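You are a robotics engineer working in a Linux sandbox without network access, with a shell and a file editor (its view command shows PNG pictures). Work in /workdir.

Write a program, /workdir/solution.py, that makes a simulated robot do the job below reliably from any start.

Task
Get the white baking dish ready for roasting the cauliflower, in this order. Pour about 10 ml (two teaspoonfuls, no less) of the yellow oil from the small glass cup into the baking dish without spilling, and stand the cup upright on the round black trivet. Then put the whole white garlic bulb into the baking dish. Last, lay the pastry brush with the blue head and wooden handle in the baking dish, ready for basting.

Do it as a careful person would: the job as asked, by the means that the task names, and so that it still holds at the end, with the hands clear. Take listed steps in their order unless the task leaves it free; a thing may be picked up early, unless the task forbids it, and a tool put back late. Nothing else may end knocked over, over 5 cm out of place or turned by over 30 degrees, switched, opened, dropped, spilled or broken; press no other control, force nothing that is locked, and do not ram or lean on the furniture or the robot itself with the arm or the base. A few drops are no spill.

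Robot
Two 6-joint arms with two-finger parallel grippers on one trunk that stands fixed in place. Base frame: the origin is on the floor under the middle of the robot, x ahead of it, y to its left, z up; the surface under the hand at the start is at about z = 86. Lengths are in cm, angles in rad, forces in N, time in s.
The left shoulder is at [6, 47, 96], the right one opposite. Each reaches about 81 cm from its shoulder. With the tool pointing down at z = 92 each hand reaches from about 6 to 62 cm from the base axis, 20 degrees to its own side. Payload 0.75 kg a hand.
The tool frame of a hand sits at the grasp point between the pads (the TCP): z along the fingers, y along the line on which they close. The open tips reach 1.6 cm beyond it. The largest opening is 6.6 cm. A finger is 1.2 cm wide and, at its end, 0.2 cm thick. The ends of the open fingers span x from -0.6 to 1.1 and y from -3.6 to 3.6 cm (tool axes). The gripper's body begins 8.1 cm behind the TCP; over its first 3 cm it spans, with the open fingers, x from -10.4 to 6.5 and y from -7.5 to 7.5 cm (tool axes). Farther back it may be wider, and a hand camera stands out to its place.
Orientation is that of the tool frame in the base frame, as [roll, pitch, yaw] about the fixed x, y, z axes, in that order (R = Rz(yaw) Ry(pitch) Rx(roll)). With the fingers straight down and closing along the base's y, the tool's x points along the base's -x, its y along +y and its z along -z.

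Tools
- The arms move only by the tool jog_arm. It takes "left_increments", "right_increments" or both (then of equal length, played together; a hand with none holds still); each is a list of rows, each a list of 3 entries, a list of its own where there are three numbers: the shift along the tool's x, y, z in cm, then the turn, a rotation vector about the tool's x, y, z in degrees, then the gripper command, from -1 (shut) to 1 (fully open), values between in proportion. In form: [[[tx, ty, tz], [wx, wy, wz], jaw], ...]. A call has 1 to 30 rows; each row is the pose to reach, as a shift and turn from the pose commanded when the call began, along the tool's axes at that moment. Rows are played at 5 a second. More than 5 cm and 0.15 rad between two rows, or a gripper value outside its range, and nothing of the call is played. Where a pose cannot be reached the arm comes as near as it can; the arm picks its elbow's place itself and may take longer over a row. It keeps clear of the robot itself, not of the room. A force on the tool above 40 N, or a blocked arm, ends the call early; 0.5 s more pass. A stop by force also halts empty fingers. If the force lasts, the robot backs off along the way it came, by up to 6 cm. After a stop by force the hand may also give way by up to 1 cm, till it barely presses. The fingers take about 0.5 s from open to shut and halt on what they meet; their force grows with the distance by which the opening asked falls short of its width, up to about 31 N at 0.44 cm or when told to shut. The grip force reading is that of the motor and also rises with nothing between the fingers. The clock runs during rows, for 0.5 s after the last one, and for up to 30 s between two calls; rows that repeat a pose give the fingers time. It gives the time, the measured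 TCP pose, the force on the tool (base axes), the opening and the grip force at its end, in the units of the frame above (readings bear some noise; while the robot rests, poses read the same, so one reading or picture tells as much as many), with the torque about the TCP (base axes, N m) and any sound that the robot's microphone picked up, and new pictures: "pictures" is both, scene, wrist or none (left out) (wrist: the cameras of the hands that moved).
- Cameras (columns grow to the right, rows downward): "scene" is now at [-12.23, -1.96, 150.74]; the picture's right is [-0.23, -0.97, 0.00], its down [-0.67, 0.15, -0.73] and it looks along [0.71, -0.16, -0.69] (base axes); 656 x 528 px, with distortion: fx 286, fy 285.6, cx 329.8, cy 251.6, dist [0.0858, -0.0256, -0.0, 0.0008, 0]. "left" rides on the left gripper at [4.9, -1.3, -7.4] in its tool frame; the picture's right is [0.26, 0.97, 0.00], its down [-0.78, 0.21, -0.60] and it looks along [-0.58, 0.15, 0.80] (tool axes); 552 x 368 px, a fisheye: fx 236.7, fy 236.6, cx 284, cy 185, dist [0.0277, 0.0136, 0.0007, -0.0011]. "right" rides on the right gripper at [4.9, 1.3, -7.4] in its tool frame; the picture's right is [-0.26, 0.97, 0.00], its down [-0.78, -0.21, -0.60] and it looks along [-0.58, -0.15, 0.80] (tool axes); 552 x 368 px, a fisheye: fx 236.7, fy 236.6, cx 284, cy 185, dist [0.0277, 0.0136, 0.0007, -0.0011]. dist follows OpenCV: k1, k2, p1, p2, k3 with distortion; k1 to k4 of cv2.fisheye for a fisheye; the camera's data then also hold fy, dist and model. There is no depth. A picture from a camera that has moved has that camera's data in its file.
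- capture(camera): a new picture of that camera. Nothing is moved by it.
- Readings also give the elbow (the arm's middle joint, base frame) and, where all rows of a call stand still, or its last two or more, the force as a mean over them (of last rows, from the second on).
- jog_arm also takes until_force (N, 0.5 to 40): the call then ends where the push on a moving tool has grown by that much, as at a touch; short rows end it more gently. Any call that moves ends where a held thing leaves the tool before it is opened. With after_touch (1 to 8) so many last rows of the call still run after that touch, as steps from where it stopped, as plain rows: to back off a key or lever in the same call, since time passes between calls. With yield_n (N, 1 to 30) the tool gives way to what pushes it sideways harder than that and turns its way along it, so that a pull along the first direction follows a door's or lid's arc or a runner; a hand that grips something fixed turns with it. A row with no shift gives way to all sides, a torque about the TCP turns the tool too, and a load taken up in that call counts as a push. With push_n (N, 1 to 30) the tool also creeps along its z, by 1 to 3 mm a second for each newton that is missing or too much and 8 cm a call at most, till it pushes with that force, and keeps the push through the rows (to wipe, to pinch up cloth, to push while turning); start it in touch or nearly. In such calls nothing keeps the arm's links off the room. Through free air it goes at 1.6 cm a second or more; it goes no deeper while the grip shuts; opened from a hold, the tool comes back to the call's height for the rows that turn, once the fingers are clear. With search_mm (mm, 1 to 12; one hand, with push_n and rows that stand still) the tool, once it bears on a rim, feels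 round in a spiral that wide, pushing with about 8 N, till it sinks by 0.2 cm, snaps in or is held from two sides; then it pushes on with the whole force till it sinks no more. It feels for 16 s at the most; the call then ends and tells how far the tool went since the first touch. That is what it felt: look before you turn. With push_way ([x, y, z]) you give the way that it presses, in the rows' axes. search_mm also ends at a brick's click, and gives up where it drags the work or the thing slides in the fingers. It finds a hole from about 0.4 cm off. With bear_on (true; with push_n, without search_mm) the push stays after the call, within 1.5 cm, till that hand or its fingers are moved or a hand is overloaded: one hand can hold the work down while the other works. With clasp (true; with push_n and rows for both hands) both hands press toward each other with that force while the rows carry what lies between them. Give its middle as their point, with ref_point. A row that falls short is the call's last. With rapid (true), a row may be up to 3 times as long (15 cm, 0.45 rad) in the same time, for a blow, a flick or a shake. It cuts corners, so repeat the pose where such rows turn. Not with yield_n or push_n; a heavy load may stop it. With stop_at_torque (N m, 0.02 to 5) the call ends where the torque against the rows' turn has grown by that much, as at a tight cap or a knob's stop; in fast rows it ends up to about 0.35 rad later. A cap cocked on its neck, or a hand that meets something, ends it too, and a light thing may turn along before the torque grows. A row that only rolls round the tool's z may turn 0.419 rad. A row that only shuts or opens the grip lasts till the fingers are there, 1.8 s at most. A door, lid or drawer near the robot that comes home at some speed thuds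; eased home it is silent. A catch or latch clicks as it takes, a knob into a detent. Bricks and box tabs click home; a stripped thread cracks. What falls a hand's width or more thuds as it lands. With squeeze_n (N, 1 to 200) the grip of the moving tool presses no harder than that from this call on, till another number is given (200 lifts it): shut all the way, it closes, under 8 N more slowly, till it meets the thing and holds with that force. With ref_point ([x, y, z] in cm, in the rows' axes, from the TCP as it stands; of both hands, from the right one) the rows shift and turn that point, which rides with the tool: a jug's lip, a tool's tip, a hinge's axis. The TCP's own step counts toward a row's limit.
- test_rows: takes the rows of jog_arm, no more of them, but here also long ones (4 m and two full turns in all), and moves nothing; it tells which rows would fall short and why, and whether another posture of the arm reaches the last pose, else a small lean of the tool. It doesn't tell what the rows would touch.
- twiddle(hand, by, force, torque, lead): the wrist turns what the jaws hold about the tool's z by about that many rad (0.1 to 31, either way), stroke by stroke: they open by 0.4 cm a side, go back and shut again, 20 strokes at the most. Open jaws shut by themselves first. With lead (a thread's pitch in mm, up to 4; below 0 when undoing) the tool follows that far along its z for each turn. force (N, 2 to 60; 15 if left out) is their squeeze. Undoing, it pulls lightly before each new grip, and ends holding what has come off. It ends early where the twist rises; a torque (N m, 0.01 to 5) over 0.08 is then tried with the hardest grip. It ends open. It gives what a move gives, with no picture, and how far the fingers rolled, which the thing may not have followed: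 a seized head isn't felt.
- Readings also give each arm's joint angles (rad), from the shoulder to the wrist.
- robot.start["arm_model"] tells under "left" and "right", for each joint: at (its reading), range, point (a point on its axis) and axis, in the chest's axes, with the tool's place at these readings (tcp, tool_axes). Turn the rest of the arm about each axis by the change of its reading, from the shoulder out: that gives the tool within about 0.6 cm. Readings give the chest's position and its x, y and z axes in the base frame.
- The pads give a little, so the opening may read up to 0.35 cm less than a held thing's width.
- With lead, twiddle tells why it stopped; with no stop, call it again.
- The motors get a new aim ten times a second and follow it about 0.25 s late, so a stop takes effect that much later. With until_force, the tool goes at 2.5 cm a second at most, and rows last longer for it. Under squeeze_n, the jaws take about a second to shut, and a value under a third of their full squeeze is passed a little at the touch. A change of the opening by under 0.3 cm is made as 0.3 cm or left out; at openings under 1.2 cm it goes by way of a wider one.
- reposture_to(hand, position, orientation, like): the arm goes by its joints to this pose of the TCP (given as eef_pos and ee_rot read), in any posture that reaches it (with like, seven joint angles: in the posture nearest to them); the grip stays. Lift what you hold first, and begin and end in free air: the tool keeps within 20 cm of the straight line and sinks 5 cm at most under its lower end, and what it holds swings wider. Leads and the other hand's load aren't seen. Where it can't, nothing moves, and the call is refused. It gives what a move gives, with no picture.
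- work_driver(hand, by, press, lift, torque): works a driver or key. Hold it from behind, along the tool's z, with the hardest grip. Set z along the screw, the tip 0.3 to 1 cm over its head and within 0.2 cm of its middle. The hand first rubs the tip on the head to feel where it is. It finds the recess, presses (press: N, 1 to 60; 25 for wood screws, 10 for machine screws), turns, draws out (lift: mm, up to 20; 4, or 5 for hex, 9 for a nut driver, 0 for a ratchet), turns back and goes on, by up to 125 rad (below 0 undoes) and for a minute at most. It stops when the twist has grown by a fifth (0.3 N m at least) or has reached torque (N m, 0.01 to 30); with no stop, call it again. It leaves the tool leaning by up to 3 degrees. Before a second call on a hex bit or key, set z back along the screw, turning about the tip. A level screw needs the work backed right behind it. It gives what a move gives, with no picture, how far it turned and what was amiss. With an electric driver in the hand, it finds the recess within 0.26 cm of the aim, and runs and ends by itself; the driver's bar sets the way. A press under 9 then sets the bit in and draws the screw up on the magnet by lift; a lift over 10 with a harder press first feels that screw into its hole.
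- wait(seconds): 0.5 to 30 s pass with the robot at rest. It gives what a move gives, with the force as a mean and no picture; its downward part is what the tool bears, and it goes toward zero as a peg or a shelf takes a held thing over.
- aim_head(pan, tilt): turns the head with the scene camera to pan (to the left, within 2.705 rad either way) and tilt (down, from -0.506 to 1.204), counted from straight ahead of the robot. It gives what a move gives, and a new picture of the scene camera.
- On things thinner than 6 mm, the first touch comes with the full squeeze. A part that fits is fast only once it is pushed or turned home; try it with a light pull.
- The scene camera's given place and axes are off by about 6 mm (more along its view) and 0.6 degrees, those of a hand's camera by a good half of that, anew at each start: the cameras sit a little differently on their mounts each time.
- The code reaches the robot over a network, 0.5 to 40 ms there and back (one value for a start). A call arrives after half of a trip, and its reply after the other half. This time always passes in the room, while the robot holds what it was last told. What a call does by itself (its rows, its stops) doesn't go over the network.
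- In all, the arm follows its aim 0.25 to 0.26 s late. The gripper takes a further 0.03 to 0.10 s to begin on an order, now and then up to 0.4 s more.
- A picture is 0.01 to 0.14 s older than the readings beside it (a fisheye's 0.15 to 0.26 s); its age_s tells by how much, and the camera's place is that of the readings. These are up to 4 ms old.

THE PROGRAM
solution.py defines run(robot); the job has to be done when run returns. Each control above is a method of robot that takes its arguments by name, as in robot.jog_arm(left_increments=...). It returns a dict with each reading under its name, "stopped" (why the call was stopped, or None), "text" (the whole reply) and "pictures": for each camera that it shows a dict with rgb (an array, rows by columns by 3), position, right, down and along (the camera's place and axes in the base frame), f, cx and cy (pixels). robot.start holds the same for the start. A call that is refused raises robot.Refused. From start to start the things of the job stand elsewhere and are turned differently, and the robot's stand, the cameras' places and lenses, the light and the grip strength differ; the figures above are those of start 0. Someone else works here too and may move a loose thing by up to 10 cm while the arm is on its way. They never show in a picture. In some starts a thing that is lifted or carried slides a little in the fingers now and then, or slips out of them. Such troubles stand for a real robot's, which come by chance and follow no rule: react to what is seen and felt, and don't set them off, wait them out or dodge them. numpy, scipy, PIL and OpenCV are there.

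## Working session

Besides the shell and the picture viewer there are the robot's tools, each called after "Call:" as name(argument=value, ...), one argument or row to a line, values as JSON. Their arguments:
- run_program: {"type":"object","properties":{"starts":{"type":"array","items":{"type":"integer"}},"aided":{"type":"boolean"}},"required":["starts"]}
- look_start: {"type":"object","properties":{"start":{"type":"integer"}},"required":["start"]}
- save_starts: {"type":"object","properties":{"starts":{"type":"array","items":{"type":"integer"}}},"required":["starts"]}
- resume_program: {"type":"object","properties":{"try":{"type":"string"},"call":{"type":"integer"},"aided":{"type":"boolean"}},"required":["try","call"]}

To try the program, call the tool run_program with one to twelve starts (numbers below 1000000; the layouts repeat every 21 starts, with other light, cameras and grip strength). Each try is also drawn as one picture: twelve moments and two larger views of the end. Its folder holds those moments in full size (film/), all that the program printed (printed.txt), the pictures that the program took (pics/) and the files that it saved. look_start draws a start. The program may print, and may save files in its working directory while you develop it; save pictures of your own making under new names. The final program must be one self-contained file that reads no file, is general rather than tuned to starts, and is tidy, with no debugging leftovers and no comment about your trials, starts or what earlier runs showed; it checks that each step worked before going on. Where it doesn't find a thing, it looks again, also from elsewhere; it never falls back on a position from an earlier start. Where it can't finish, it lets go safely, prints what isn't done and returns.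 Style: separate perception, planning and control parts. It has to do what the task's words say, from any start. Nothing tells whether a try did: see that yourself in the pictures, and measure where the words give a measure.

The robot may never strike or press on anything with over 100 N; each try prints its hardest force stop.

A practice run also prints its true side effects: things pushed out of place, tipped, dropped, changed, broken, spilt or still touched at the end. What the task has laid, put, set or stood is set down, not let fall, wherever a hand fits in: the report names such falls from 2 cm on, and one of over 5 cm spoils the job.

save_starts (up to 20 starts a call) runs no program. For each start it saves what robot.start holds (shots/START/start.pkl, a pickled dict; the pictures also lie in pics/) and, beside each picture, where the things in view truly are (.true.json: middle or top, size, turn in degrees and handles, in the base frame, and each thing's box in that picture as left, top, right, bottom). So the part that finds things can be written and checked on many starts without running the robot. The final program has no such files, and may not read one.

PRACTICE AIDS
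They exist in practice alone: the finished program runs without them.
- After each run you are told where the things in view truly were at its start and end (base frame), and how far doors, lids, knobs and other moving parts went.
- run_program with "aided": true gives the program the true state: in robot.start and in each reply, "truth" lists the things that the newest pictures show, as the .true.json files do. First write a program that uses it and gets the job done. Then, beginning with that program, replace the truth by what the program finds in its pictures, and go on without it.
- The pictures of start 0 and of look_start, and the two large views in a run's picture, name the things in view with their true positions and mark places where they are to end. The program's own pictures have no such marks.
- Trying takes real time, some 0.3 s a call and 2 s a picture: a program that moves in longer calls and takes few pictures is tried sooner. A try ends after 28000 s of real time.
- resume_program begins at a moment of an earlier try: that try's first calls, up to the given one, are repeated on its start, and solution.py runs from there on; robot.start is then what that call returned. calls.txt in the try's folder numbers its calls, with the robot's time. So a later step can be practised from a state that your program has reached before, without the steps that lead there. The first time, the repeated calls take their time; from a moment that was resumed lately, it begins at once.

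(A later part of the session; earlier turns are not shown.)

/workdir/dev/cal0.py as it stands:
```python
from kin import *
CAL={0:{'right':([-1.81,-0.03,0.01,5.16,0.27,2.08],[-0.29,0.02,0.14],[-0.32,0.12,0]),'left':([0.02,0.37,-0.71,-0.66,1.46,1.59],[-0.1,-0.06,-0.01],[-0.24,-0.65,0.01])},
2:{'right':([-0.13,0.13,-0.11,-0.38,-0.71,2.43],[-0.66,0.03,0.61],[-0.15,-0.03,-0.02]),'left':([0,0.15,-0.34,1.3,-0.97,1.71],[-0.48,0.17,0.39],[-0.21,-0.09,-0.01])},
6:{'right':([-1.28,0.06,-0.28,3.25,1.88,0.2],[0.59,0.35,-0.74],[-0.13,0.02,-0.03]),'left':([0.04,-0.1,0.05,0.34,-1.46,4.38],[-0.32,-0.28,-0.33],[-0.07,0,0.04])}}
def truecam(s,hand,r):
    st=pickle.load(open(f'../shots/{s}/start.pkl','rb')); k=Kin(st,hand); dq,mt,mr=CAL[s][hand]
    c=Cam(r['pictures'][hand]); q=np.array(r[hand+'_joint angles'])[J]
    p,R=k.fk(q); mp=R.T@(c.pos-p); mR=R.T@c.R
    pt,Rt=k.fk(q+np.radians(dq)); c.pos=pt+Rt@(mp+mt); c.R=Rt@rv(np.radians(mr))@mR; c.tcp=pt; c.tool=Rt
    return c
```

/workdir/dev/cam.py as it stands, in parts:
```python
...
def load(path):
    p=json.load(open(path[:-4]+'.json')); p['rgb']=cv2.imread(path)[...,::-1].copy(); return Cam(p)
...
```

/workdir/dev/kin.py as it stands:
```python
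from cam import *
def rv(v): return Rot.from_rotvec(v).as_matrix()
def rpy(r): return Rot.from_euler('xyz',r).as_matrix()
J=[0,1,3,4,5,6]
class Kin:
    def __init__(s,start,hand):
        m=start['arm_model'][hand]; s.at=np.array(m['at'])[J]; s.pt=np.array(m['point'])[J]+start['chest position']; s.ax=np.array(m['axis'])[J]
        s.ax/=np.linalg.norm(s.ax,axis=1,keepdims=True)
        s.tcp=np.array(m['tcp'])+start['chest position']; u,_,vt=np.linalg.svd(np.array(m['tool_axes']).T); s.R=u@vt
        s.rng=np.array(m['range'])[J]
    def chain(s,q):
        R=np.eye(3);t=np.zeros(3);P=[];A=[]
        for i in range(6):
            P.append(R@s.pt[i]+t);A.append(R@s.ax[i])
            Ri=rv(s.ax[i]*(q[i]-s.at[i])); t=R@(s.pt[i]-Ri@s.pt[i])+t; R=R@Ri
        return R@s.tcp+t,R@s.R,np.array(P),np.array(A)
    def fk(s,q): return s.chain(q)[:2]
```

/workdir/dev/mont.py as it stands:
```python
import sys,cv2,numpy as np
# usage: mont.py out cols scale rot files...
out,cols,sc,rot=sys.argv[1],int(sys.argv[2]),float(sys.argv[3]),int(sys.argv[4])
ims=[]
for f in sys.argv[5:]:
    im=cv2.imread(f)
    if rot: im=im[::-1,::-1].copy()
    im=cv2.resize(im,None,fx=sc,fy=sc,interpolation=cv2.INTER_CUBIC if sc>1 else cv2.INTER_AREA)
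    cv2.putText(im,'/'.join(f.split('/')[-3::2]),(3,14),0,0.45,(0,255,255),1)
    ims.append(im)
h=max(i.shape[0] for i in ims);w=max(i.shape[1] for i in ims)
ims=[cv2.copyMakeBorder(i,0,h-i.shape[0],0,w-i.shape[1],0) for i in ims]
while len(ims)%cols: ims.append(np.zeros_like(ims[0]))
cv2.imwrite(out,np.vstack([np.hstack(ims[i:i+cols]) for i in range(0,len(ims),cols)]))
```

View /workdir/dev/v.png

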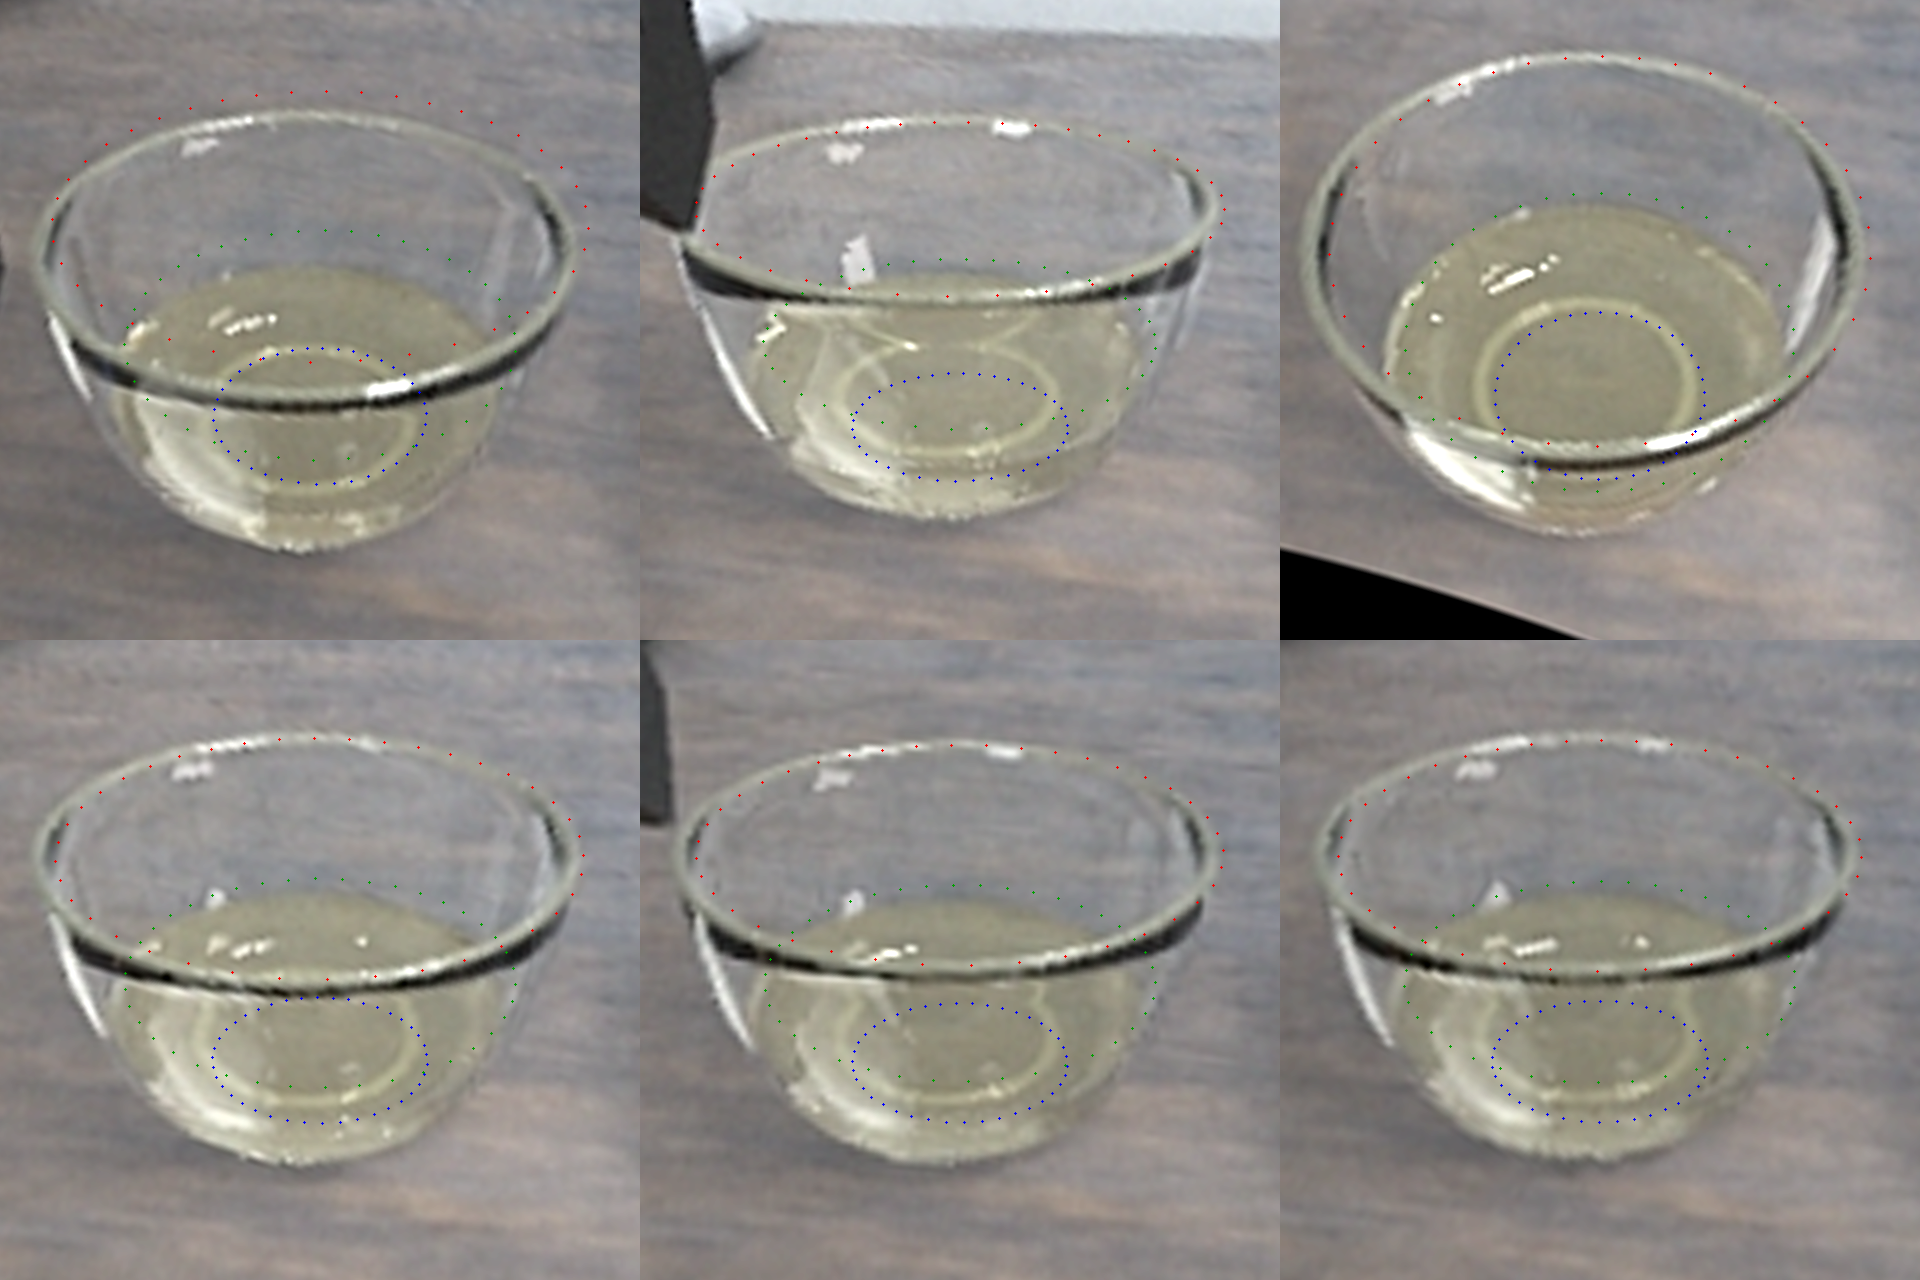

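```bash
cd /workdir/dev; cat >> kin.py <<'E'
    def ik(s,p,R,q):
        q=np.array(q,float)
        for _ in range(60):
            p0,R0,P,A=s.chain(q); e=np.r_[p-p0,20*Rot.from_matrix(R@R0.T).as_rotvec()]
            if np.abs(e).max()<1e-3: break
            Jm=np.r_[np.cross(A,p0-P).T,20*A.T]; d=np.linalg.solve(Jm.T@Jm+0.05*np.eye(6),Jm.T@e); q+=d*min(1,0.3/np.abs(d).max())
        return q,np.abs(e).max()
def Rz(d): return rv([0,0,math.radians(d)])
def Ry(d): return rv([0,math.radians(d),0])
def Rx(d): return rv([math.radians(d),0,0])
DOWN=np.diag([-1.,1,-1])
E
cat > t.py <<'E'
from kin import *
for run in ('005_start0','005_start6'):
  log=pickle.load(open(f'../runs/{run}/log.pkl','rb')); st=log[0][1]; k=Kin(st,'right')
  A=[(35,10,112,0,0,0),(35,10,100,0,0,0),(45,20,103,0,0,0),(45,0,103,0,0,40),(45,10,103,0,0,-40),(45,25,108,0,-15,0),(52,15,104,0,0,0),(55,15,100,0,15,0),(60,15,100,0,25,0),(62,20,98,0,35,0),(64,15,97,0,45,0),(64,15,98,0,45,0,-15),(62,15,98,0,45,0,15),(50,25,102,0,45,0,-15),(48,35,105,0,40,0,-45),(48,35,105,0,40,0,45),(40,30,105,0,20,0,20),(35,5,100,0,40,0,15),(30,20,103,0,0,80),(30,25,103,0,0,-60),(35,10,112,0,0,0)]
  prev=log[1][1]; pc=np.array(prev['right_eef_pos']);Rc=rpy(prev['right_ee_rot']); qprev=np.array(prev['right_joint angles'])[J]
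  for a,(t,r) in zip(A,log[2:]):
    rr,az,z,yaw,lean,roll=a[:6]; tilt=a[6] if len(a)>6 else 0
    p=np.array([6+rr*math.cos(math.radians(az)),-47+rr*math.sin(math.radians(az)),z]); R=Rz(az+yaw)@Rx(tilt)@Ry(-lean)@DOWN@Rz(roll)
    p0=np.array(prev['right_eef_pos']);R0=rpy(prev['right_ee_rot'])
    pc=pc+Rc@R0.T@(p-p0); Rc=Rc@R0.T@R
    q=np.array(r['right_joint angles'])[J]; qc,_=k.ik(pc,Rc,q)
    print(a,'move',np.degrees(q-qprev).round(0),'lag',np.degrees(qc-q),pc-r['right_eef_pos']); prev=r; qprev=q
E
python3 t.py
```

```text
(35, 10, 112, 0, 0, 0) move [-39.   2.   5.   1.  -7. -49.] lag [-0.    0.3  -0.4  -0.52 -0.28 -0.13] [ 0.29 -0.11 -0.01]
(35, 10, 100, 0, 0, 0) move [ -1.   1.  22.  -0. -23.  -1.] lag [ 0.36  0.2   0.24 -0.68 -0.19  0.39] [-0.06  0.02 -0.26]
(45, 20, 103, 0, 0, 0) move [ 10.  18. -28.  -0.  11.   0.] lag [ 0.62  0.89 -1.62 -0.52  0.82  0.29] [0.26 0.42 0.14]
(45, 0, 103, 0, 0, 40) move [-19.   1.  -3.   0.   1.  40.] lag [ 0.13  0.24 -0.83 -0.64  0.53  0.46] [ 0.12 -0.11  0.22]
(45, 10, 103, 0, 0, -40) move [  9.   0.   0.   0.   0. -79.] lag [ 0.24 -0.23 -0.25 -0.8   0.17 -0.13] [-0.01 -0.04  0.34]
(45, 25, 108, 0, -15, 0) move [ 15.  15. -33.  -1.  33.  39.] lag [ 0.13  0.31 -0.53 -0.43  0.38  0.08] [ 0.01  0.03 -0.01]
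(52, 15, 104, 0, 0, 0) move [-10.   4.   1.   0. -18.   0.] lag [ 0.15  0.41 -1.04 -0.32  0.15  0.21] [0.2  0.05 0.22]
(55, 15, 100, 0, 15, 0) move [  0.  -6.  22.   0. -30.   0.] lag [ 0.11 -2.52  0.76 -0.43 -0.6   0.22] [-0.2  -0.09  2.04]
(60, 15, 100, 0, 25, 0) move [ -0.   0.  -2.   0. -10.  -0.] lag [ 0.25 -0.92 -0.94 -0.64 -0.12  0.19] [0.21 0.07 1.57]
(62, 20, 98, 0, 35, 0) move [  5.   0.   8.  -0. -18.   0.] lag [ 0.4  -1.17  0.   -0.85 -0.34  0.25] [-0.04  0.22  1.25]
(64, 15, 97, 0, 45, 0) move [ -5.  -0.   6.   1. -16.  -1.] lag [ 0.22 -1.33  1.22 -1.24 -1.24  1.12] [-0.17  0.01  0.93]
(64, 15, 98, 0, 45, 0, -15) move [  4.   0.   1. -26.   1.  15.] lag [ 0.47 -1.56  0.34 -1.25  0.25  0.68] [-0.21  0.13  1.52]
(62, 15, 98, 0, 45, 0, 15) move [ -8.  -4.   6.  52.  -1. -30.] lag [-0.03 -2.23  0.38 -0.52 -0.22  0.15] [-0.13 -0.18  2.19]
(50, 25, 102, 0, 45, 0, -15) move [ 20. -25.  27. -59.  -3.  37.] lag [ 0.53 -1.81  0.67 -1.06  0.47  0.84] [-0.59 -0.03  1.06]
(48, 35, 105, 0, 40, 0, -45) move [ 22.  -0.  -0. -30.  25.  10.] lag [ 0.11  0.28 -0.5  -0.6  -0.    0.21] [0.18 0.17 0.28]
(48, 35, 105, 0, 40, 0, 45) move [-35.   1.  -2. 125.  -1. -64.] lag [-0.13  0.39  0.29  0.19 -0.35 -0.03] [ 0.11 -0.06 -0.44]
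(40, 30, 105, 0, 20, 0, 20) move [  0.  -7.  -1. -37.  14.  18.] lag [ 0.27 -0.91 -0.79 -0.49  0.46  0.23] [-0.03  0.02  0.97]
(35, 5, 100, 0, 40, 0, 15) move [-24. -19.  31.  10. -33. -14.] lag [-0.36 -0.92 -0.25 -0.68 -0.1   0.33] [ 0.03 -0.34  0.67]
(30, 20, 103, 0, 0, 80) move [ 25.   9. -25. -35.  49. 108.] lag [ 0.37  0.44 -0.49 -0.31  0.12  0.47] [ 0.13  0.16 -0.01]
(30, 25, 103, 0, 0, -60) move [   5.    1.   -0.    0.    0. -140.] lag [ 0.33  0.6  -0.48 -0.26  0.02  0.05] [ 0.22  0.14 -0.09]
(35, 10, 112, 0, 0, 0) move [-15.  10. -28.   0.  18.  59.] lag [ 0.47  0.68 -0.69 -0.52  0.28  0.93] [ 0.25  0.18 -0.1 ]
(35, 10, 112, 0, 0, 0) move [-27.   4.  -4.   0.  -0. -37.] lag [-0.31  0.44 -0.43 -0.12  0.13 -0.61] [ 0.19 -0.2  -0.05]
(35, 10, 100, 0, 0, 0) move [ -1.   1.  22.   0. -23.  -1.] lag [-0.15  0.34  0.53 -0.21 -0.21 -0.15] [-0.14 -0.17 -0.5 ]
(45, 20, 103, 0, 0, 0) move [ 10.  18. -29.   0.  11.   0.] lag [ 0.32  0.49 -0.43 -0.25  0.21 -0.06] [ 0.07  0.16 -0.16]
(45, 0, 103, 0, 0, 40) move [-19.   0.  -1.   0.   1.  40.] lag [ 0.08  0.51 -0.57 -0.49 -0.01  0.54] [ 0.24 -0.12 -0.13]
(45, 10, 103, 0, 0, -40) move [  9.   1.  -1.  -0.  -0. -79.] lag [ 0.37  0.2  -0.13 -0.39 -0.02 -0.05] [-0.01  0.17 -0.09]
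(45, 25, 108, 0, -15, 0) move [ 16.  15. -32.  -0.  32.  39.] lag [ 0.09  1.25 -2.13  0.09  1.38  0.01] [0.06 0.15 0.03]
(52, 15, 104, 0, 0, 0) move [-10.   5.  -2.   1. -17.   0.] lag [-0.12  0.76 -1.53 -0.08  0.7   0.12] [ 0.19 -0.08  0.07]
(55, 15, 100, 0, 15, 0) move [ -0.  -6.  23.   0. -30.   0.] lag [-0.13 -2.08  0.17 -0.21 -0.23  0.12] [-0.04 -0.17  1.94]
(60, 15, 100, 0, 25, 0) move [-0.  0. -5.  0. -9.  0.] lag [ 0.11 -0.4   0.98 -0.38 -0.61  0.09] [-0.1  -0.09 -0.17]
(62, 20, 98, 0, 35, 0) move [  5.   0.  12.  -0. -19.  -0.] lag [ 0.33 -0.72  0.24 -0.49 -0.48  0.16] [-0.05  0.21  0.65]
(64, 15, 97, 0, 45, 0) move [ -4.  -0.   6.  -0. -16.   0.] lag [-0.02 -1.16 -0.01 -0.12 -0.4  -0.  ] [ 0.08 -0.05  1.41]
(64, 15, 98, 0, 45, 0, -15) move [  4.   0.  -0. -25.   2.  14.] lag [ 0.26 -1.69 -0.91 -0.05  0.6  -0.48] [0.05 0.24 2.51]
(62, 15, 98, 0, 45, 0, 15) move [ -8.  -4.   5.  52.  -1. -29.] lag [-0.09 -2.01  0.1  -0.04  0.07 -0.31] [-0.13 -0.17  2.16]
(50, 25, 102, 0, 45, 0, -15) move [ 20. -25.  28. -59.  -3.  37.] lag [ 0.12 -1.37  0.36 -0.45 -0.18  0.25] [-0.25 -0.01  0.96]
(48, 35, 105, 0, 40, 0, -45) move [ 22.   0.  -1. -31.  23.  11.] lag [ 0.11  0.55 -0.5  -0.01  0.15 -0.29] [ 0.14  0.19 -0.14]
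(48, 35, 105, 0, 40, 0, 45) move [-34.   2.  -2. 125.  -0. -64.] lag [-0.08  0.52  0.33  0.1  -0.13 -0.12] [ 0.05 -0.03 -0.58]
(40, 30, 105, 0, 20, 0, 20) move [  0.  -7.  -1. -37.  14.  17.] lag [ 0.32 -1.06 -0.88 -0.37  0.43  0.33] [-0.07  0.14  1.22]
(35, 5, 100, 0, 40, 0, 15) move [-24. -19.  31.  10. -32. -14.] lag [ 0.24 -0.86  0.02 -0.64 -0.8   0.27] [ 0.04 -0.1   0.51]
(30, 20, 103, 0, 0, 80) move [ 26.   9. -24. -36.  47. 108.] lag [ 0.16  0.77 -0.63 -0.23  0.5   0.5 ] [ 0.17  0.07 -0.07]
(30, 25, 103, 0, 0, -60) move [   4.    2.   -1.    1.    1. -140.] lag [ 0.11  0.75 -0.55 -0.04  0.28 -0.38] [ 0.16  0.09 -0.15]
(35, 10, 112, 0, 0, 0) move [-15.  10. -28.   0.  18.  59.] lag [ 0.04  0.51 -0.54 -0.38  0.02  0.31] [ 0.29 -0.06 -0.11]
```

```bash
cd /workdir/dev; cat > base2.py <<'E'
LOG=open('log.txt','w')
def say(*a): print(*a,file=LOG,flush=True)
REC=[]
def truth(rep,name):
    for t in rep['truth']:
        if t['name']==name: return t
class Arm:
    last=None
    def __init__(s,robot,h,cal):
        s.r=robot;s.h=h; Arm.last=robot.start
        s.k=Kin(START,h); s.dq=np.radians(cal[0]); s.jaw=1 if robot.start[h+'_gripper_width']>6.3 else -1
    def q(s): return np.array(Arm.last[s.h+'_joint angles'])[J]
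    def pose(s): return s.k.fk(s.q()+s.dq)
    def rec(s,tag):
        REC.append((tag,Arm.last)); pickle.dump(REC,open('log.pkl','wb'))
    def path(s,poses,hold=2,pictures='none',**kw):
        q=s.q()+s.dq; p0,R0=s.k.fk(s.q()); rows=[]
        for p,R in poses:
            q,e=s.k.ik(p,R,q)
            if e>0.1: say('IK fail',e)
            pr,Rr=s.k.fk(q-s.dq); rows.append([(R0.T@(pr-p0)).tolist(),np.degrees(Rot.from_matrix(R0.T@Rr).as_rotvec()).tolist(),s.jaw])
        Arm.last=s.r.jog_arm(**{s.h+'_increments':rows+[rows[-1]]*hold},pictures=pictures,**kw)
        p1,R1=s.pose(); L=Arm.last;h=s.h
        say('move',h,np.array(p),'err',p1-p,np.degrees(Rot.from_matrix(R1@R.T).as_rotvec()),'F',L[h+'_contact_force'],'w',L[h+'_gripper_width'],L[h+'_grip_force'],'q',s.q(),L['stopped'],'t',L['time_s'])
    def move(s,p,R,step=2.5,rstep=0.1,**kw):
        p=np.array(p,float);p0,R0=s.pose(); w=Rot.from_matrix(R@R0.T).as_rotvec()
        n=max(1,int(np.ceil(max(np.linalg.norm(p-p0)/step,np.linalg.norm(w)/rstep))))
        if n>27:
            s.move((p+p0)/2,rv(w/2)@R0,step,rstep,hold=0); return s.move(p,R,step,rstep,**kw)
        s.path([(p0+(p-p0)*t,rv(w*t)@R0) for t in np.arange(1,n+1)/n],**kw)
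    def settle(s,p,R,tol=0.15,n=4,**kw):
        s.move(p,R,**kw)
        for i in range(n):
            if np.linalg.norm(s.pose()[0]-p)<tol: break
            s.move(p,R,**kw)
    def grip(s,j,**kw):
        s.jaw=j; s.path([s.pose()]*3,**kw)
    def snap(s,tag,cams=None):
        pics={}
        for c in cams or [s.h]:
            r=s.r.capture(camera=c); pics.update(r['pictures'])
        Arm.last={**Arm.last,**r,'pictures':pics}; s.rec(tag)
def grasp_pose(c,side,psi,beta,depth,alpha=15):
    az=math.degrees(math.atan2(c[1]+47,c[0]-6))
    n=Rz(az+side*(90+beta))[:,0]; t=Rz(az+side*beta)[:,0]; up=np.array([0,0,1.]); a=math.radians(alpha); ps=math.radians(psi)
    d=-up*math.cos(a)-n*math.sin(a); m=n*math.cos(a)-up*math.sin(a)
    z=d*math.cos(ps)+t*math.sin(ps); y=side*m
    return np.array([c[0],c[1],90.4])+n*3.8+d*depth,np.array([np.cross(y,z),y,z]).T,n,t
E
cat > mk.py <<'E'
import sys,pickle,re
s=int(sys.argv[1]); st=pickle.load(open(f'/workdir/shots/{s}/start.pkl','rb'))
src=open('cam.py').read()+open('kin.py').read().replace('from cam import *','')
src+=open('cal0.py').read().split('def truecam')[0].replace('from kin import *','')
src+=f"START={ {k:st[k] for k in ('arm_model','chest position')} !r}\nS={s}\n"+open('base2.py').read()+open(sys.argv[2]).read()
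open('../solution.py','w').write(src)
E
cat > e3.py <<'E'
def run(robot):
    a=Arm(robot,'right',CAL[S]['right']); l=Arm(robot,'left',CAL[S]['left'])
    c=np.array(truth(robot.start,'glass oil cup')['centre'])+[0.05,0.1,0]; dish=np.array(truth(robot.start,'baking dish')['centre'])
    l.move(dish+[-3,21,17],Rz(-80)@Ry(-5)@DOWN)
    p,R,n,t=grasp_pose(c,1,48,25,0.5)
    a.jaw=0
    a.move(p+[-10,-2,9],R); a.settle(p+[0,0,4.5],R,tol=.3); a.snap('pre')
    a.settle(p+[0,0,1.5],R,tol=.2); a.settle(p,R,tol=.15,n=2); a.snap('at')
    a.grip(-1); a.snap('shut')
    a.move(p+[0,0,5],R,step=1); a.move(p+[-5,0,8],R,step=1); a.snap('lift'); print(Arm.last['text'],truth(Arm.last,'glass oil cup'))
E
python3 mk.py 0 e3.py
```

```text
(no output)
```

Call:
run_program(
  starts=[0],
  aided=true,
)

```text
start 0: the program ran to its end; ended at 28 s after 20 calls; force stops 0; side effects: oil cup is still touched; picture: runs/006_start0/film.png
truly, at the start (base frame, cm): glass oil cup middle [78.0, -29.3, 88.2], turned 175.0 degrees; baking dish middle [35.4, -1.8, 88.7], turned -171.0 degrees; trivet middle [35.0, -48.8, 86.9], turned 35.0 degrees; garlic bulb middle [34.1, -29.1, 88.6], turned 96.0 degrees; pastry brush middle [46.0, 23.8, 86.6], turned -42.0 degrees; hot plate dial middle [59.4, 50.5, 89.2], turned to -0.0 degrees (shut 0.0, open -240.0); seasoning dish middle [58.2, -26.8, 87.2], turned -91.0 degrees; pepper dish middle [58.8, -14.8, 87.2], turned -90.0 degrees
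truly, at the end (base frame, cm): glass oil cup middle [73.6, -29.0, 96.5], turned -175.0 degrees; baking dish middle [35.4, -1.8, 88.7], turned -171.0 degrees; trivet middle [35.0, -48.8, 86.9], turned 35.0 degrees; garlic bulb middle [34.1, -29.1, 88.6], turned 96.0 degrees; pastry brush middle [46.0, 23.8, 86.6], turned -42.0 degrees; seasoning dish middle [58.2, -26.8, 87.2], turned -91.0 degrees; garlic dish middle [77.6, -38.7, 87.2], turned -93.0 degrees; butter pat middle [78.2, -13.5, 87.6]; butter bowl middle [78.0, -11.9, 88.1], turned -90.0 degrees; pepper dish middle [58.8, -14.8, 87.2], turned -90.0 degrees; butter pat middle [76.9, -10.7, 87.1]; butter pat middle [80.4, -11.1, 88.2]; salt dish middle [59.0, -4.0, 87.2], turned -91.0 degrees; parmesan bowl middle [79.0, 0.7, 88.2], turned -90.0 degrees; small mixing bowl middle [72.5, -63.5, 89.9], turned -90.0 degrees; oven glove middle [102.1, -3.9, 87.4], turned -88.0 degrees
truly, parts that move: hot plate dial turns from 0 (shut) to -240 (open) degrees: -0 at the start, -0 to -0 on the way, -0 at the end
taken {'name': 'glass oil cup', 'centre': [73.6, -29.0, 96.5], 'size': [8.0, 8.0, 4.4], 'yaw': -175.0, 'tilt': 11, 'foot_top_z': [93.6, 99.5]}
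```

```bash
cd /workdir; cut -c1-230 runs/006_start0/log.txt; ls runs/006_start0/pics; python3 dev/mont.py dev/v.png 2 1.5 1 runs/006_start0/pics/0{0[1-9],[1-9]?}_right.png 2>/dev/null || python3 dev/mont.py dev/v.png 2 1.5 1 runs/006_start0/pics/00[1-9]_right.png
```

```text
move left [ 32.4  19.2 105.7] err [-0.13  0.46 -0.16] [ 0.76 -0.19  0.42] F [-6.5, 9.0, -3.6] w 6.6 0.1 q [ 0.79  0.02  1.57  0.05  1.47 -0.63] None t 4.0
move right [ 65.75 -28.34  98.92] err [-0.44  0.   -0.32] [0.23 1.09 0.33] F [-16.0, -3.9, -0.2] w 3.3 0.1 q [ 0.29  0.46  1.4   0.27  0.46 -0.83] None t 8.5
move right [ 75.75 -26.34  94.42] err [0.41 0.05 0.37] [ 0.18 -0.64  0.07] F [-31.0, -9.3, -2.7] w 3.3 0.0 q [ 0.28  0.96  0.63  0.16  0.69 -0.71] None t 10.4
move right [ 75.75 -26.34  94.42] err [ 0.03 -0.17 -1.35] [-0.26  0.99 -0.35] F [-1.2, -1.0, -2.5] w 3.3 0.1 q [ 0.28  0.96  0.68  0.15  0.67 -0.7 ] None t 11.5
move right [ 75.75 -26.34  94.42] err [ 0.04 -0.08 -0.68] [-0.4   0.88  0.1 ] F [6.0, 0.2, -2.0] w 3.3 0.0 q [ 0.28  0.96  0.65  0.15  0.7  -0.71] None t 12.6
move right [ 75.75 -26.34  94.42] err [ 0.01  0.16 -1.04] [-0.35  0.48 -0.03] F [36.2, 9.5, -1.2] w 3.3 0.0 q [ 0.28  0.96  0.67  0.15  0.67 -0.7 ] None t 13.7
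move right [ 75.75 -26.34  94.42] err [-0.16  0.27  0.09] [0.3  0.15 0.08] F [26.7, 7.9, -1.8] w 3.3 0.1 q [ 0.28  0.94  0.68  0.16  0.68 -0.71] None t 14.8
move right [ 75.75 -26.34  91.42] err [0.07 0.04 1.51] [ 0.31 -1.34 -0.05] F [18.0, 5.7, 1.6] w 3.3 0.0 q [ 0.28  0.94  0.75  0.19  0.59 -0.75] None t 16.1
move right [ 75.75 -26.34  91.42] err [ 0.08 -0.06  1.42] [ 0.29 -1.34  0.02] F [-23.5, -4.5, 0.6] w 3.3 0.0 q [ 0.28  0.94  0.75  0.19  0.59 -0.75] None t 17.2
move right [ 75.75 -26.34  91.42] err [-0.06 -0.14 -0.12] [-0.01  0.36  0.22] F [-21.9, -4.3, 0.7] w 3.3 0.1 q [ 0.27  0.96  0.74  0.2   0.6  -0.76] None t 18.3
move right [ 75.75 -26.34  89.92] err [ 0.17 -0.22  0.54] [-0.19 -0.37 -0.44] F [4.8, 0.0, 4.7] w 3.3 0.0 q [ 0.28  0.97  0.76  0.18  0.56 -0.75] None t 19.4
move right [ 75.75 -26.34  89.92] err [ 0.08  0.05 -0.27] [ 0.23 -0.03  0.22] F [-21.9, -6.0, 1.6] w 3.3 0.1 q [ 0.28  0.98  0.76  0.22  0.56 -0.78] None t 20.6
move right [ 75.75 -26.34  89.92] err [-0.04  0.02 -0.58] [0.13 0.36 0.22] F [6.8, 2.3, 2.1] w 3.3 0.1 q [ 0.28  0.98  0.77  0.22  0.56 -0.78] None t 21.7
move right [ 75.7  -26.32  89.33] err [-0.02 -0.05 -0.  ] [-0.21  0.16 -0.03] F [-9.5, -2.2, -0.2] w 0.65 31.1 q [ 0.28  0.98  0.76  0.21  0.56 -0.77] None t 23.4
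move right [ 75.75 -26.34  94.92] err [-0.17 -0.   -3.04] [-0.64  2.6  -0.23] F [-1.4, -0.2, -8.7] w 0.43 30.7 q [ 0.28  0.98  0.66  0.14  0.7  -0.69] None t 25.5
move right [ 70.75 -26.34  97.92] err [-0.13  0.08  0.45] [-0.08 -0.42 -0.14] F [27.0, 7.7, -0.8] w 0.32 30.8 q [ 0.3   0.66  1.07  0.16  0.55 -0.71] None t 28.0
000_left.json
000_left.png
000_right.json
000_right.png
000_scene.json
000_scene.png
010_right.json
010_right.png
018_right.json
018_right.png
020_right.json
020_right.png
024_right.json
024_right.png[ WARN:0@0.007] global loadsave.cpp:275 findDecoder imread_('runs/006_start0/pics/00[1-9]_right.png'): can't open/read file: check file path/integrity
Traceback (most recent call last):
  File "/workdir/dev/mont.py", line 7, in <module>
    if rot: im=im[::-1,::-1].copy()
               ~~^^^^^^^^^^^
TypeError: 'NoneType' object is not subscriptable
```

View /workdir/dev/v.png

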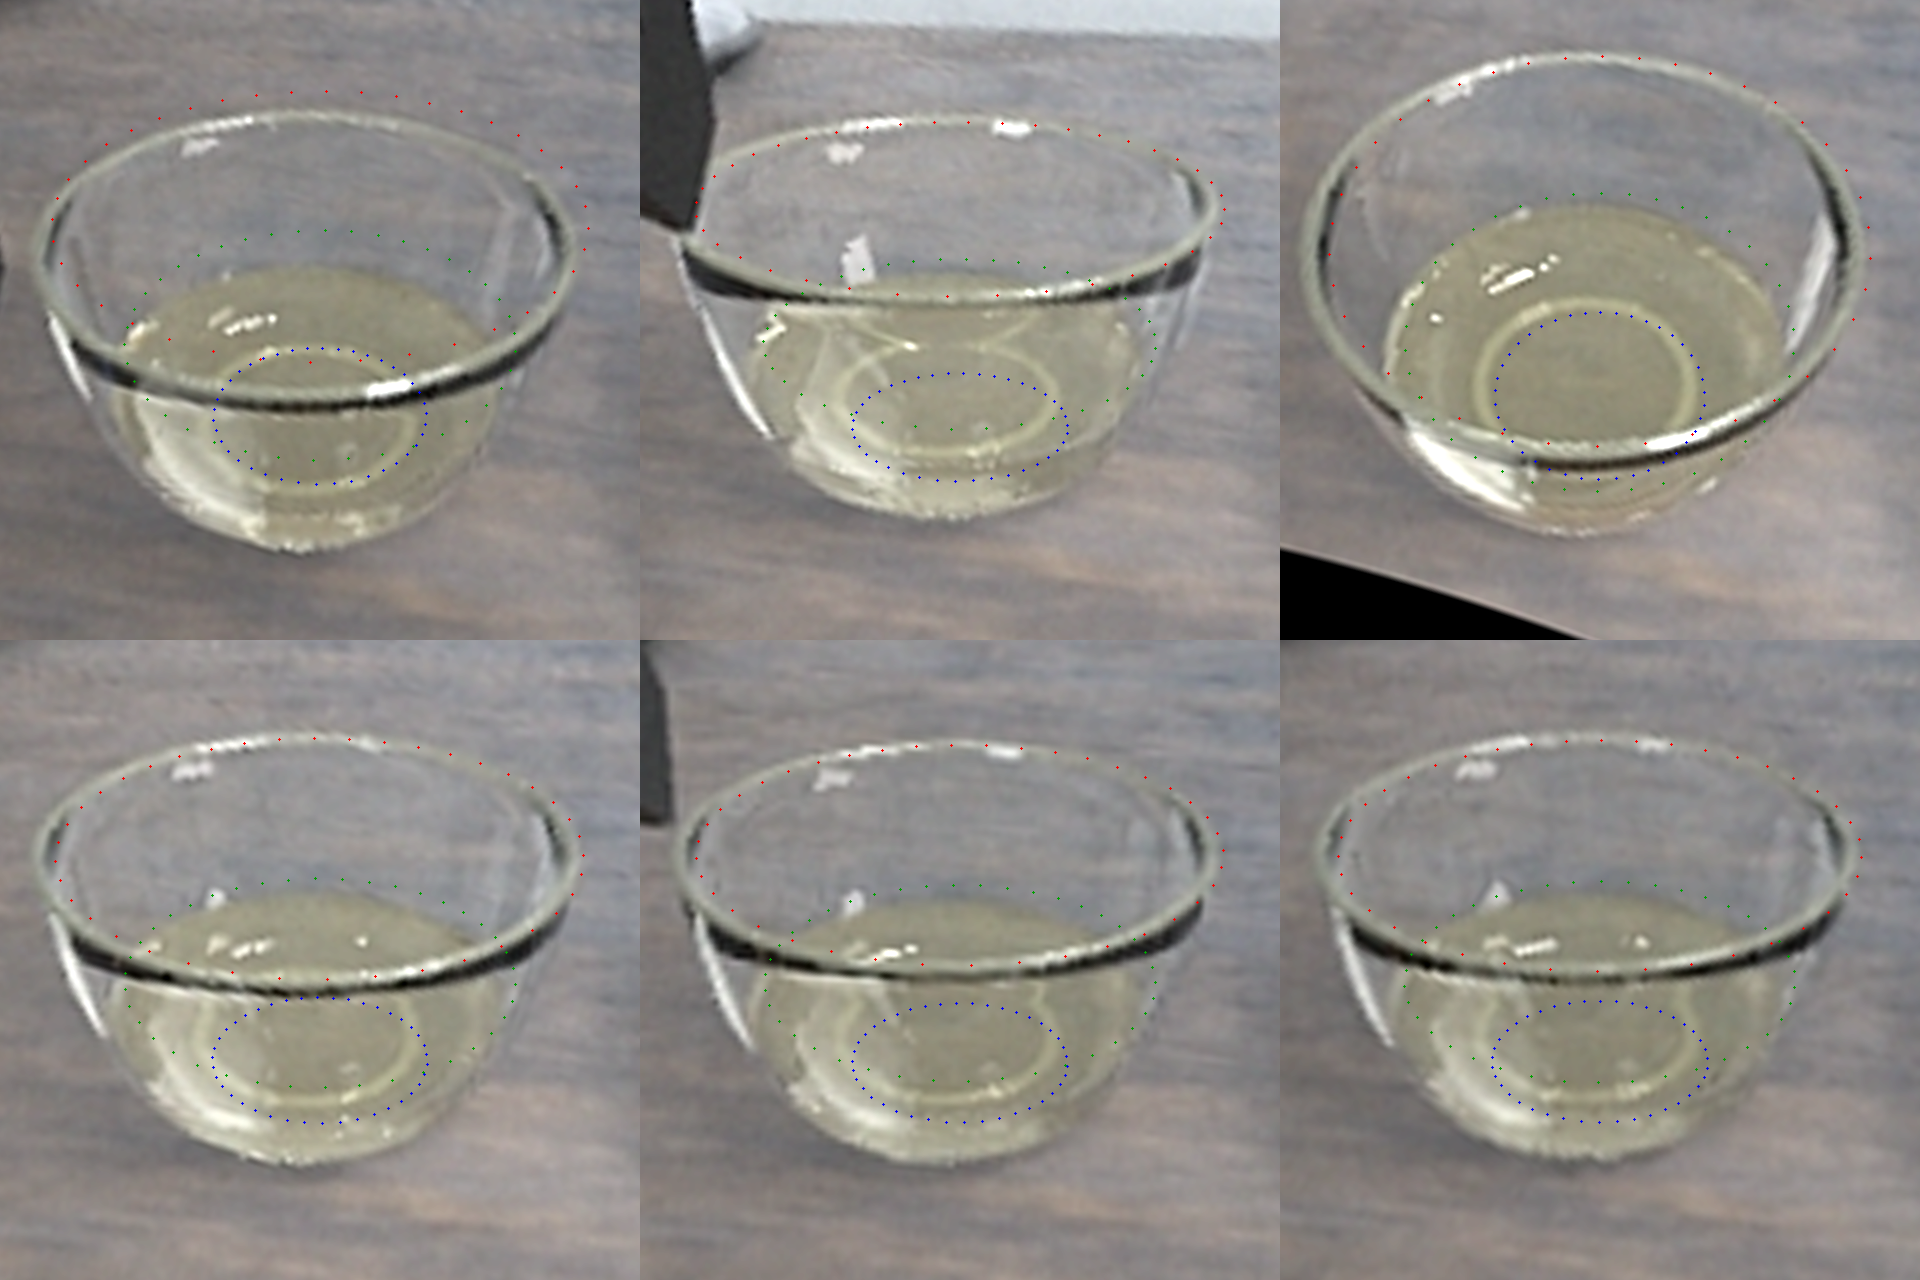

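```bash
cd /workdir; python3 dev/mont.py dev/v.png 2 1.4 1 $(ls runs/006_start0/pics/*_right.png | tail -4)
```

```text
(no output)
```

View /workdir/dev/v.png

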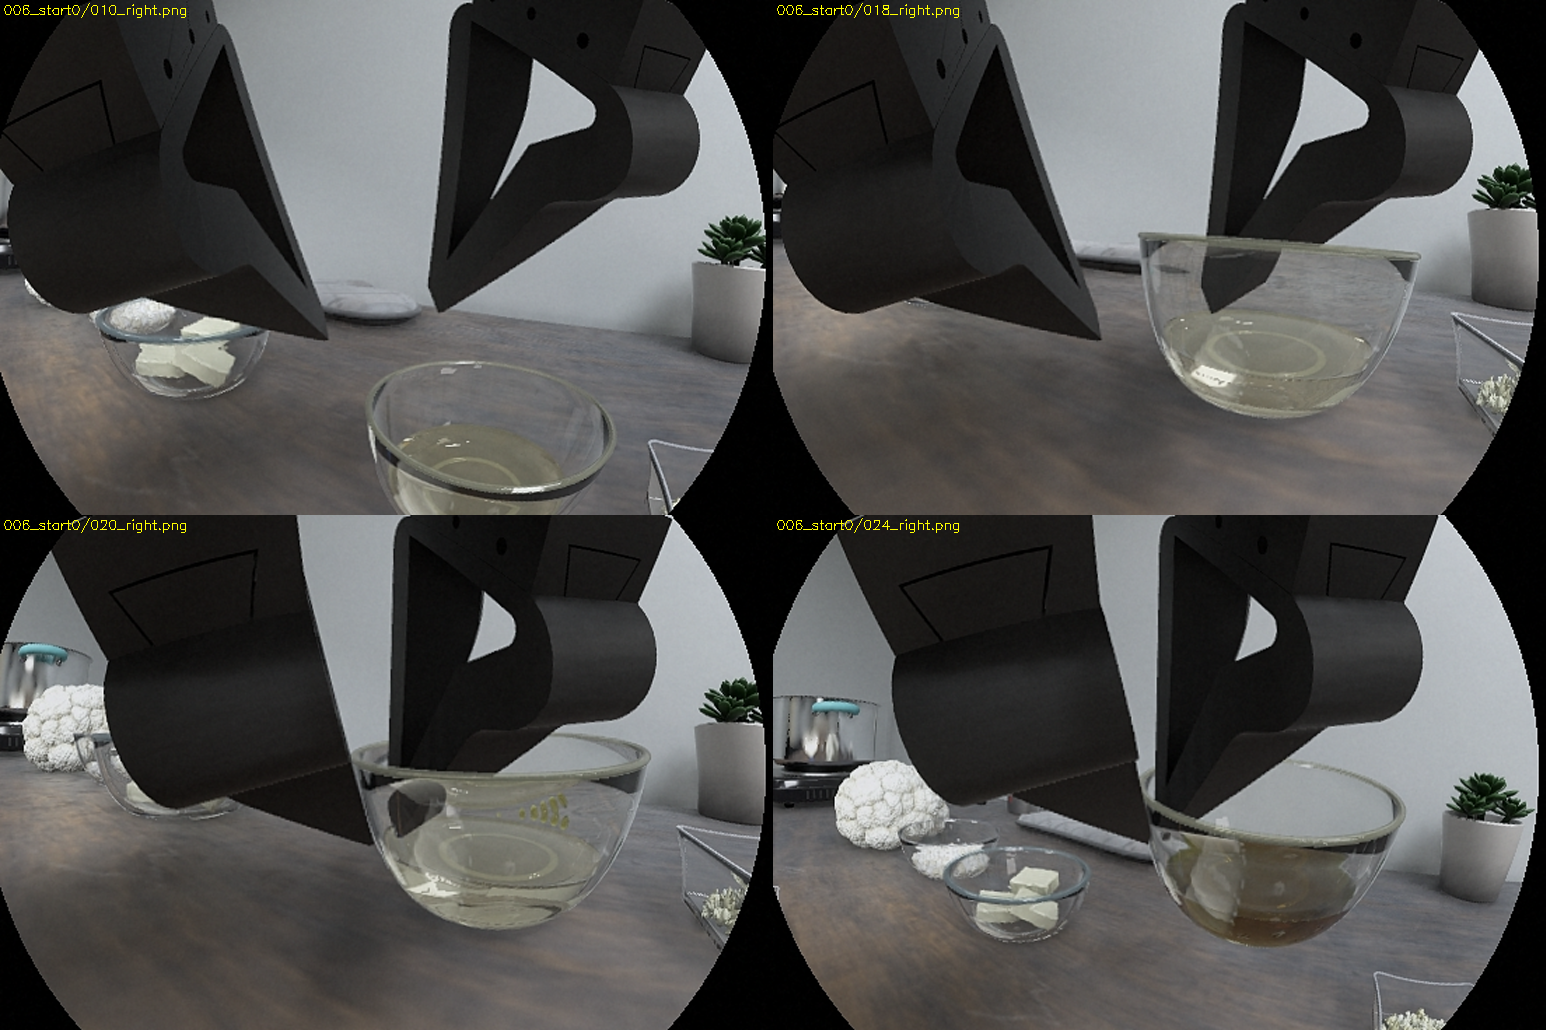

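```bash
cd /workdir/dev; cat > e4.py <<'E'
def run(robot):
    a=Arm(robot,'right',CAL[S]['right'])
    c=np.array([78.05,-29.2,88.2]); dish=np.array([35.4,-1.8,88.7])
    p,R,n,t=grasp_pose(c,1,48,25,1.0)
    lip=R.T@(np.array([c[0],c[1],90.4])-n*3.9-p)
    G=Rz(35); R1=G@R; t=G@t
    a.move(a.pose()[0]+[-12,0,4],R,step=1.2)
    def pose(tilt,z):
        Rt=rv(t*math.radians(tilt))@R1
        return np.array([dish[0]+2,dish[1]-3,z])-Rt@lip,Rt
    a.move(*pose(0,101),step=1.2,rstep=.05); a.snap('over',['right','scene','left']); say(truth(Arm.last,'glass oil cup'))
    a.move(*pose(25,94),step=1,rstep=.04); a.snap('25')
    for k in range(35,75,3):
        a.move(*pose(k,92.5),step=1,rstep=.02,hold=10); a.snap(str(k),['right','left']); say(k,truth(Arm.last,'glass oil cup'),[x for x in Arm.last['truth'] if 'oil' in x['name'] and 'cup' not in x['name']])
    a.move(*pose(25,95),step=1,rstep=.05); a.move(*pose(0,101),step=1,rstep=.05);a.snap('back',['right','scene','left'])
    print(Arm.last['truth'])
E
python3 mk.py 0 e4.py
```

```text
(no output)
```

Call:
resume_program(
  try="runs/006_start0",
  call=20,
  aided=true,
)

```text
start 0: the program ran to its end; ended at 95 s after 55 calls; force stops 0; side effects: spilled 4 ml or g; oil cup is still touched; something was spilt; picture: runs/007_start0/film.png
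truly, at the start (base frame, cm): glass oil cup middle [78.0, -29.3, 88.2], turned 175.0 degrees; baking dish middle [35.4, -1.8, 88.7], turned -171.0 degrees; trivet middle [35.0, -48.8, 86.9], turned 35.0 degrees; garlic bulb middle [34.1, -29.1, 88.6], turned 96.0 degrees; pastry brush middle [46.0, 23.8, 86.6], turned -42.0 degrees; hot plate dial middle [59.4, 50.5, 89.2], turned to -0.0 degrees (shut 0.0, open -240.0); seasoning dish middle [58.2, -26.8, 87.2], turned -91.0 degrees; pepper dish middle [58.8, -14.8, 87.2], turned -90.0 degrees
truly, at the end (base frame, cm): glass oil cup middle [34.1, -3.6, 98.5], turned -140.0 degrees; baking dish middle [35.4, -1.8, 88.7], turned -171.0 degrees; trivet middle [35.0, -48.8, 86.9], turned 35.0 degrees; garlic bulb middle [34.1, -29.1, 88.6], turned 96.0 degrees; pastry brush middle [46.0, 23.8, 86.6], turned -42.0 degrees; salt dish middle [59.0, -4.0, 87.2], turned -91.0 degrees; pepper dish middle [58.8, -14.8, 87.2], turned -90.0 degrees; seasoning dish middle [58.2, -26.8, 87.2], turned -91.0 degrees; hot plate dial middle [59.4, 50.5, 89.2], turned to -0.0 degrees (shut 0.0, open -240.0)
truly, parts that move: hot plate dial turns from 0 (shut) to -240 (open) degrees: -0 at the start, -0 to -0 on the way, -0 at the end
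[{'name': 'glass oil cup', 'centre': [34.1, -3.6, 98.5], 'size': [8.0, 8.0, 4.4], 'yaw': -140.0, 'tilt': 11, 'foot_top_z': [95.5, 101.4]}, {'name': 'baking dish', 'centre': [35.4, -1.8, 88.7], 'size': [31.0, 22.0, 5.5], 'yaw': -171.0, 'tilt': 0, 'foot_top_z': [86.0, 91.5], 'handles': [[49.9, 0.5, 91.1], [20.9, -4.1, 91.1]]}, {'name': 'trivet', 'centre': [35.0, -48.8, 86.9], 'size': [18.0, 18.0, 1.8], 'yaw': 35.0, 'tilt': 0, 'foot_top_z': [86.0, 87.8]}, {'name': 'garlic bulb', 'centre': [34.1, -29.1, 88.6], 'size': [5.6, 5.6, 5.1], 'yaw': 96.0, 'tilt': 0, 'foot_top_z': [86.0, 91.1]}, {'name': 'pastry brush', 'centre': [46.0, 23.8, 86.6], 'size': [20.6, 3.6, 1.1], 'yaw': -42.0, 'tilt': 0, 'foot_top_z': [86.0, 87.1], 'handles': [[43.1, 26.4, 86.5]]}, {'name': 'salt dish', 'centre': [59.0, -4.0, 87.2], 'size': [6.0, 6.0, 2.5], 'yaw': -91.0, 'tilt': 0, 'foot_top_z': [86.0, 88.5]}, {'name': 'pepper dish', 'centre': [58.8, -14.8, 87.2], 'size': [6.0, 6.0, 2.5], 'yaw': -90.0, 'tilt': 0, 'foot_top_z': [86.0, 88.5]}, {'name': 'seasoning dish', 'centre': [58.2, -26.8, 87.2], 'size': [6.0, 6.0, 2.5], 'yaw': -91.0, 'tilt': 0, 'foot_top_z': [86.0, 88.5]}, {'name': 'hot plate dial', 'centre': [59.4, 50.5, 89.2], 'handles': [[59.1, 50.5, 89.2]], 'moves': 'turns', 'axis': [-1.0, 0.0, 0.0], 'pivot': [60.3, 50.5, 89.2], 'now': -0.0, 'shut_open': [0.0, -240.0]}]
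```

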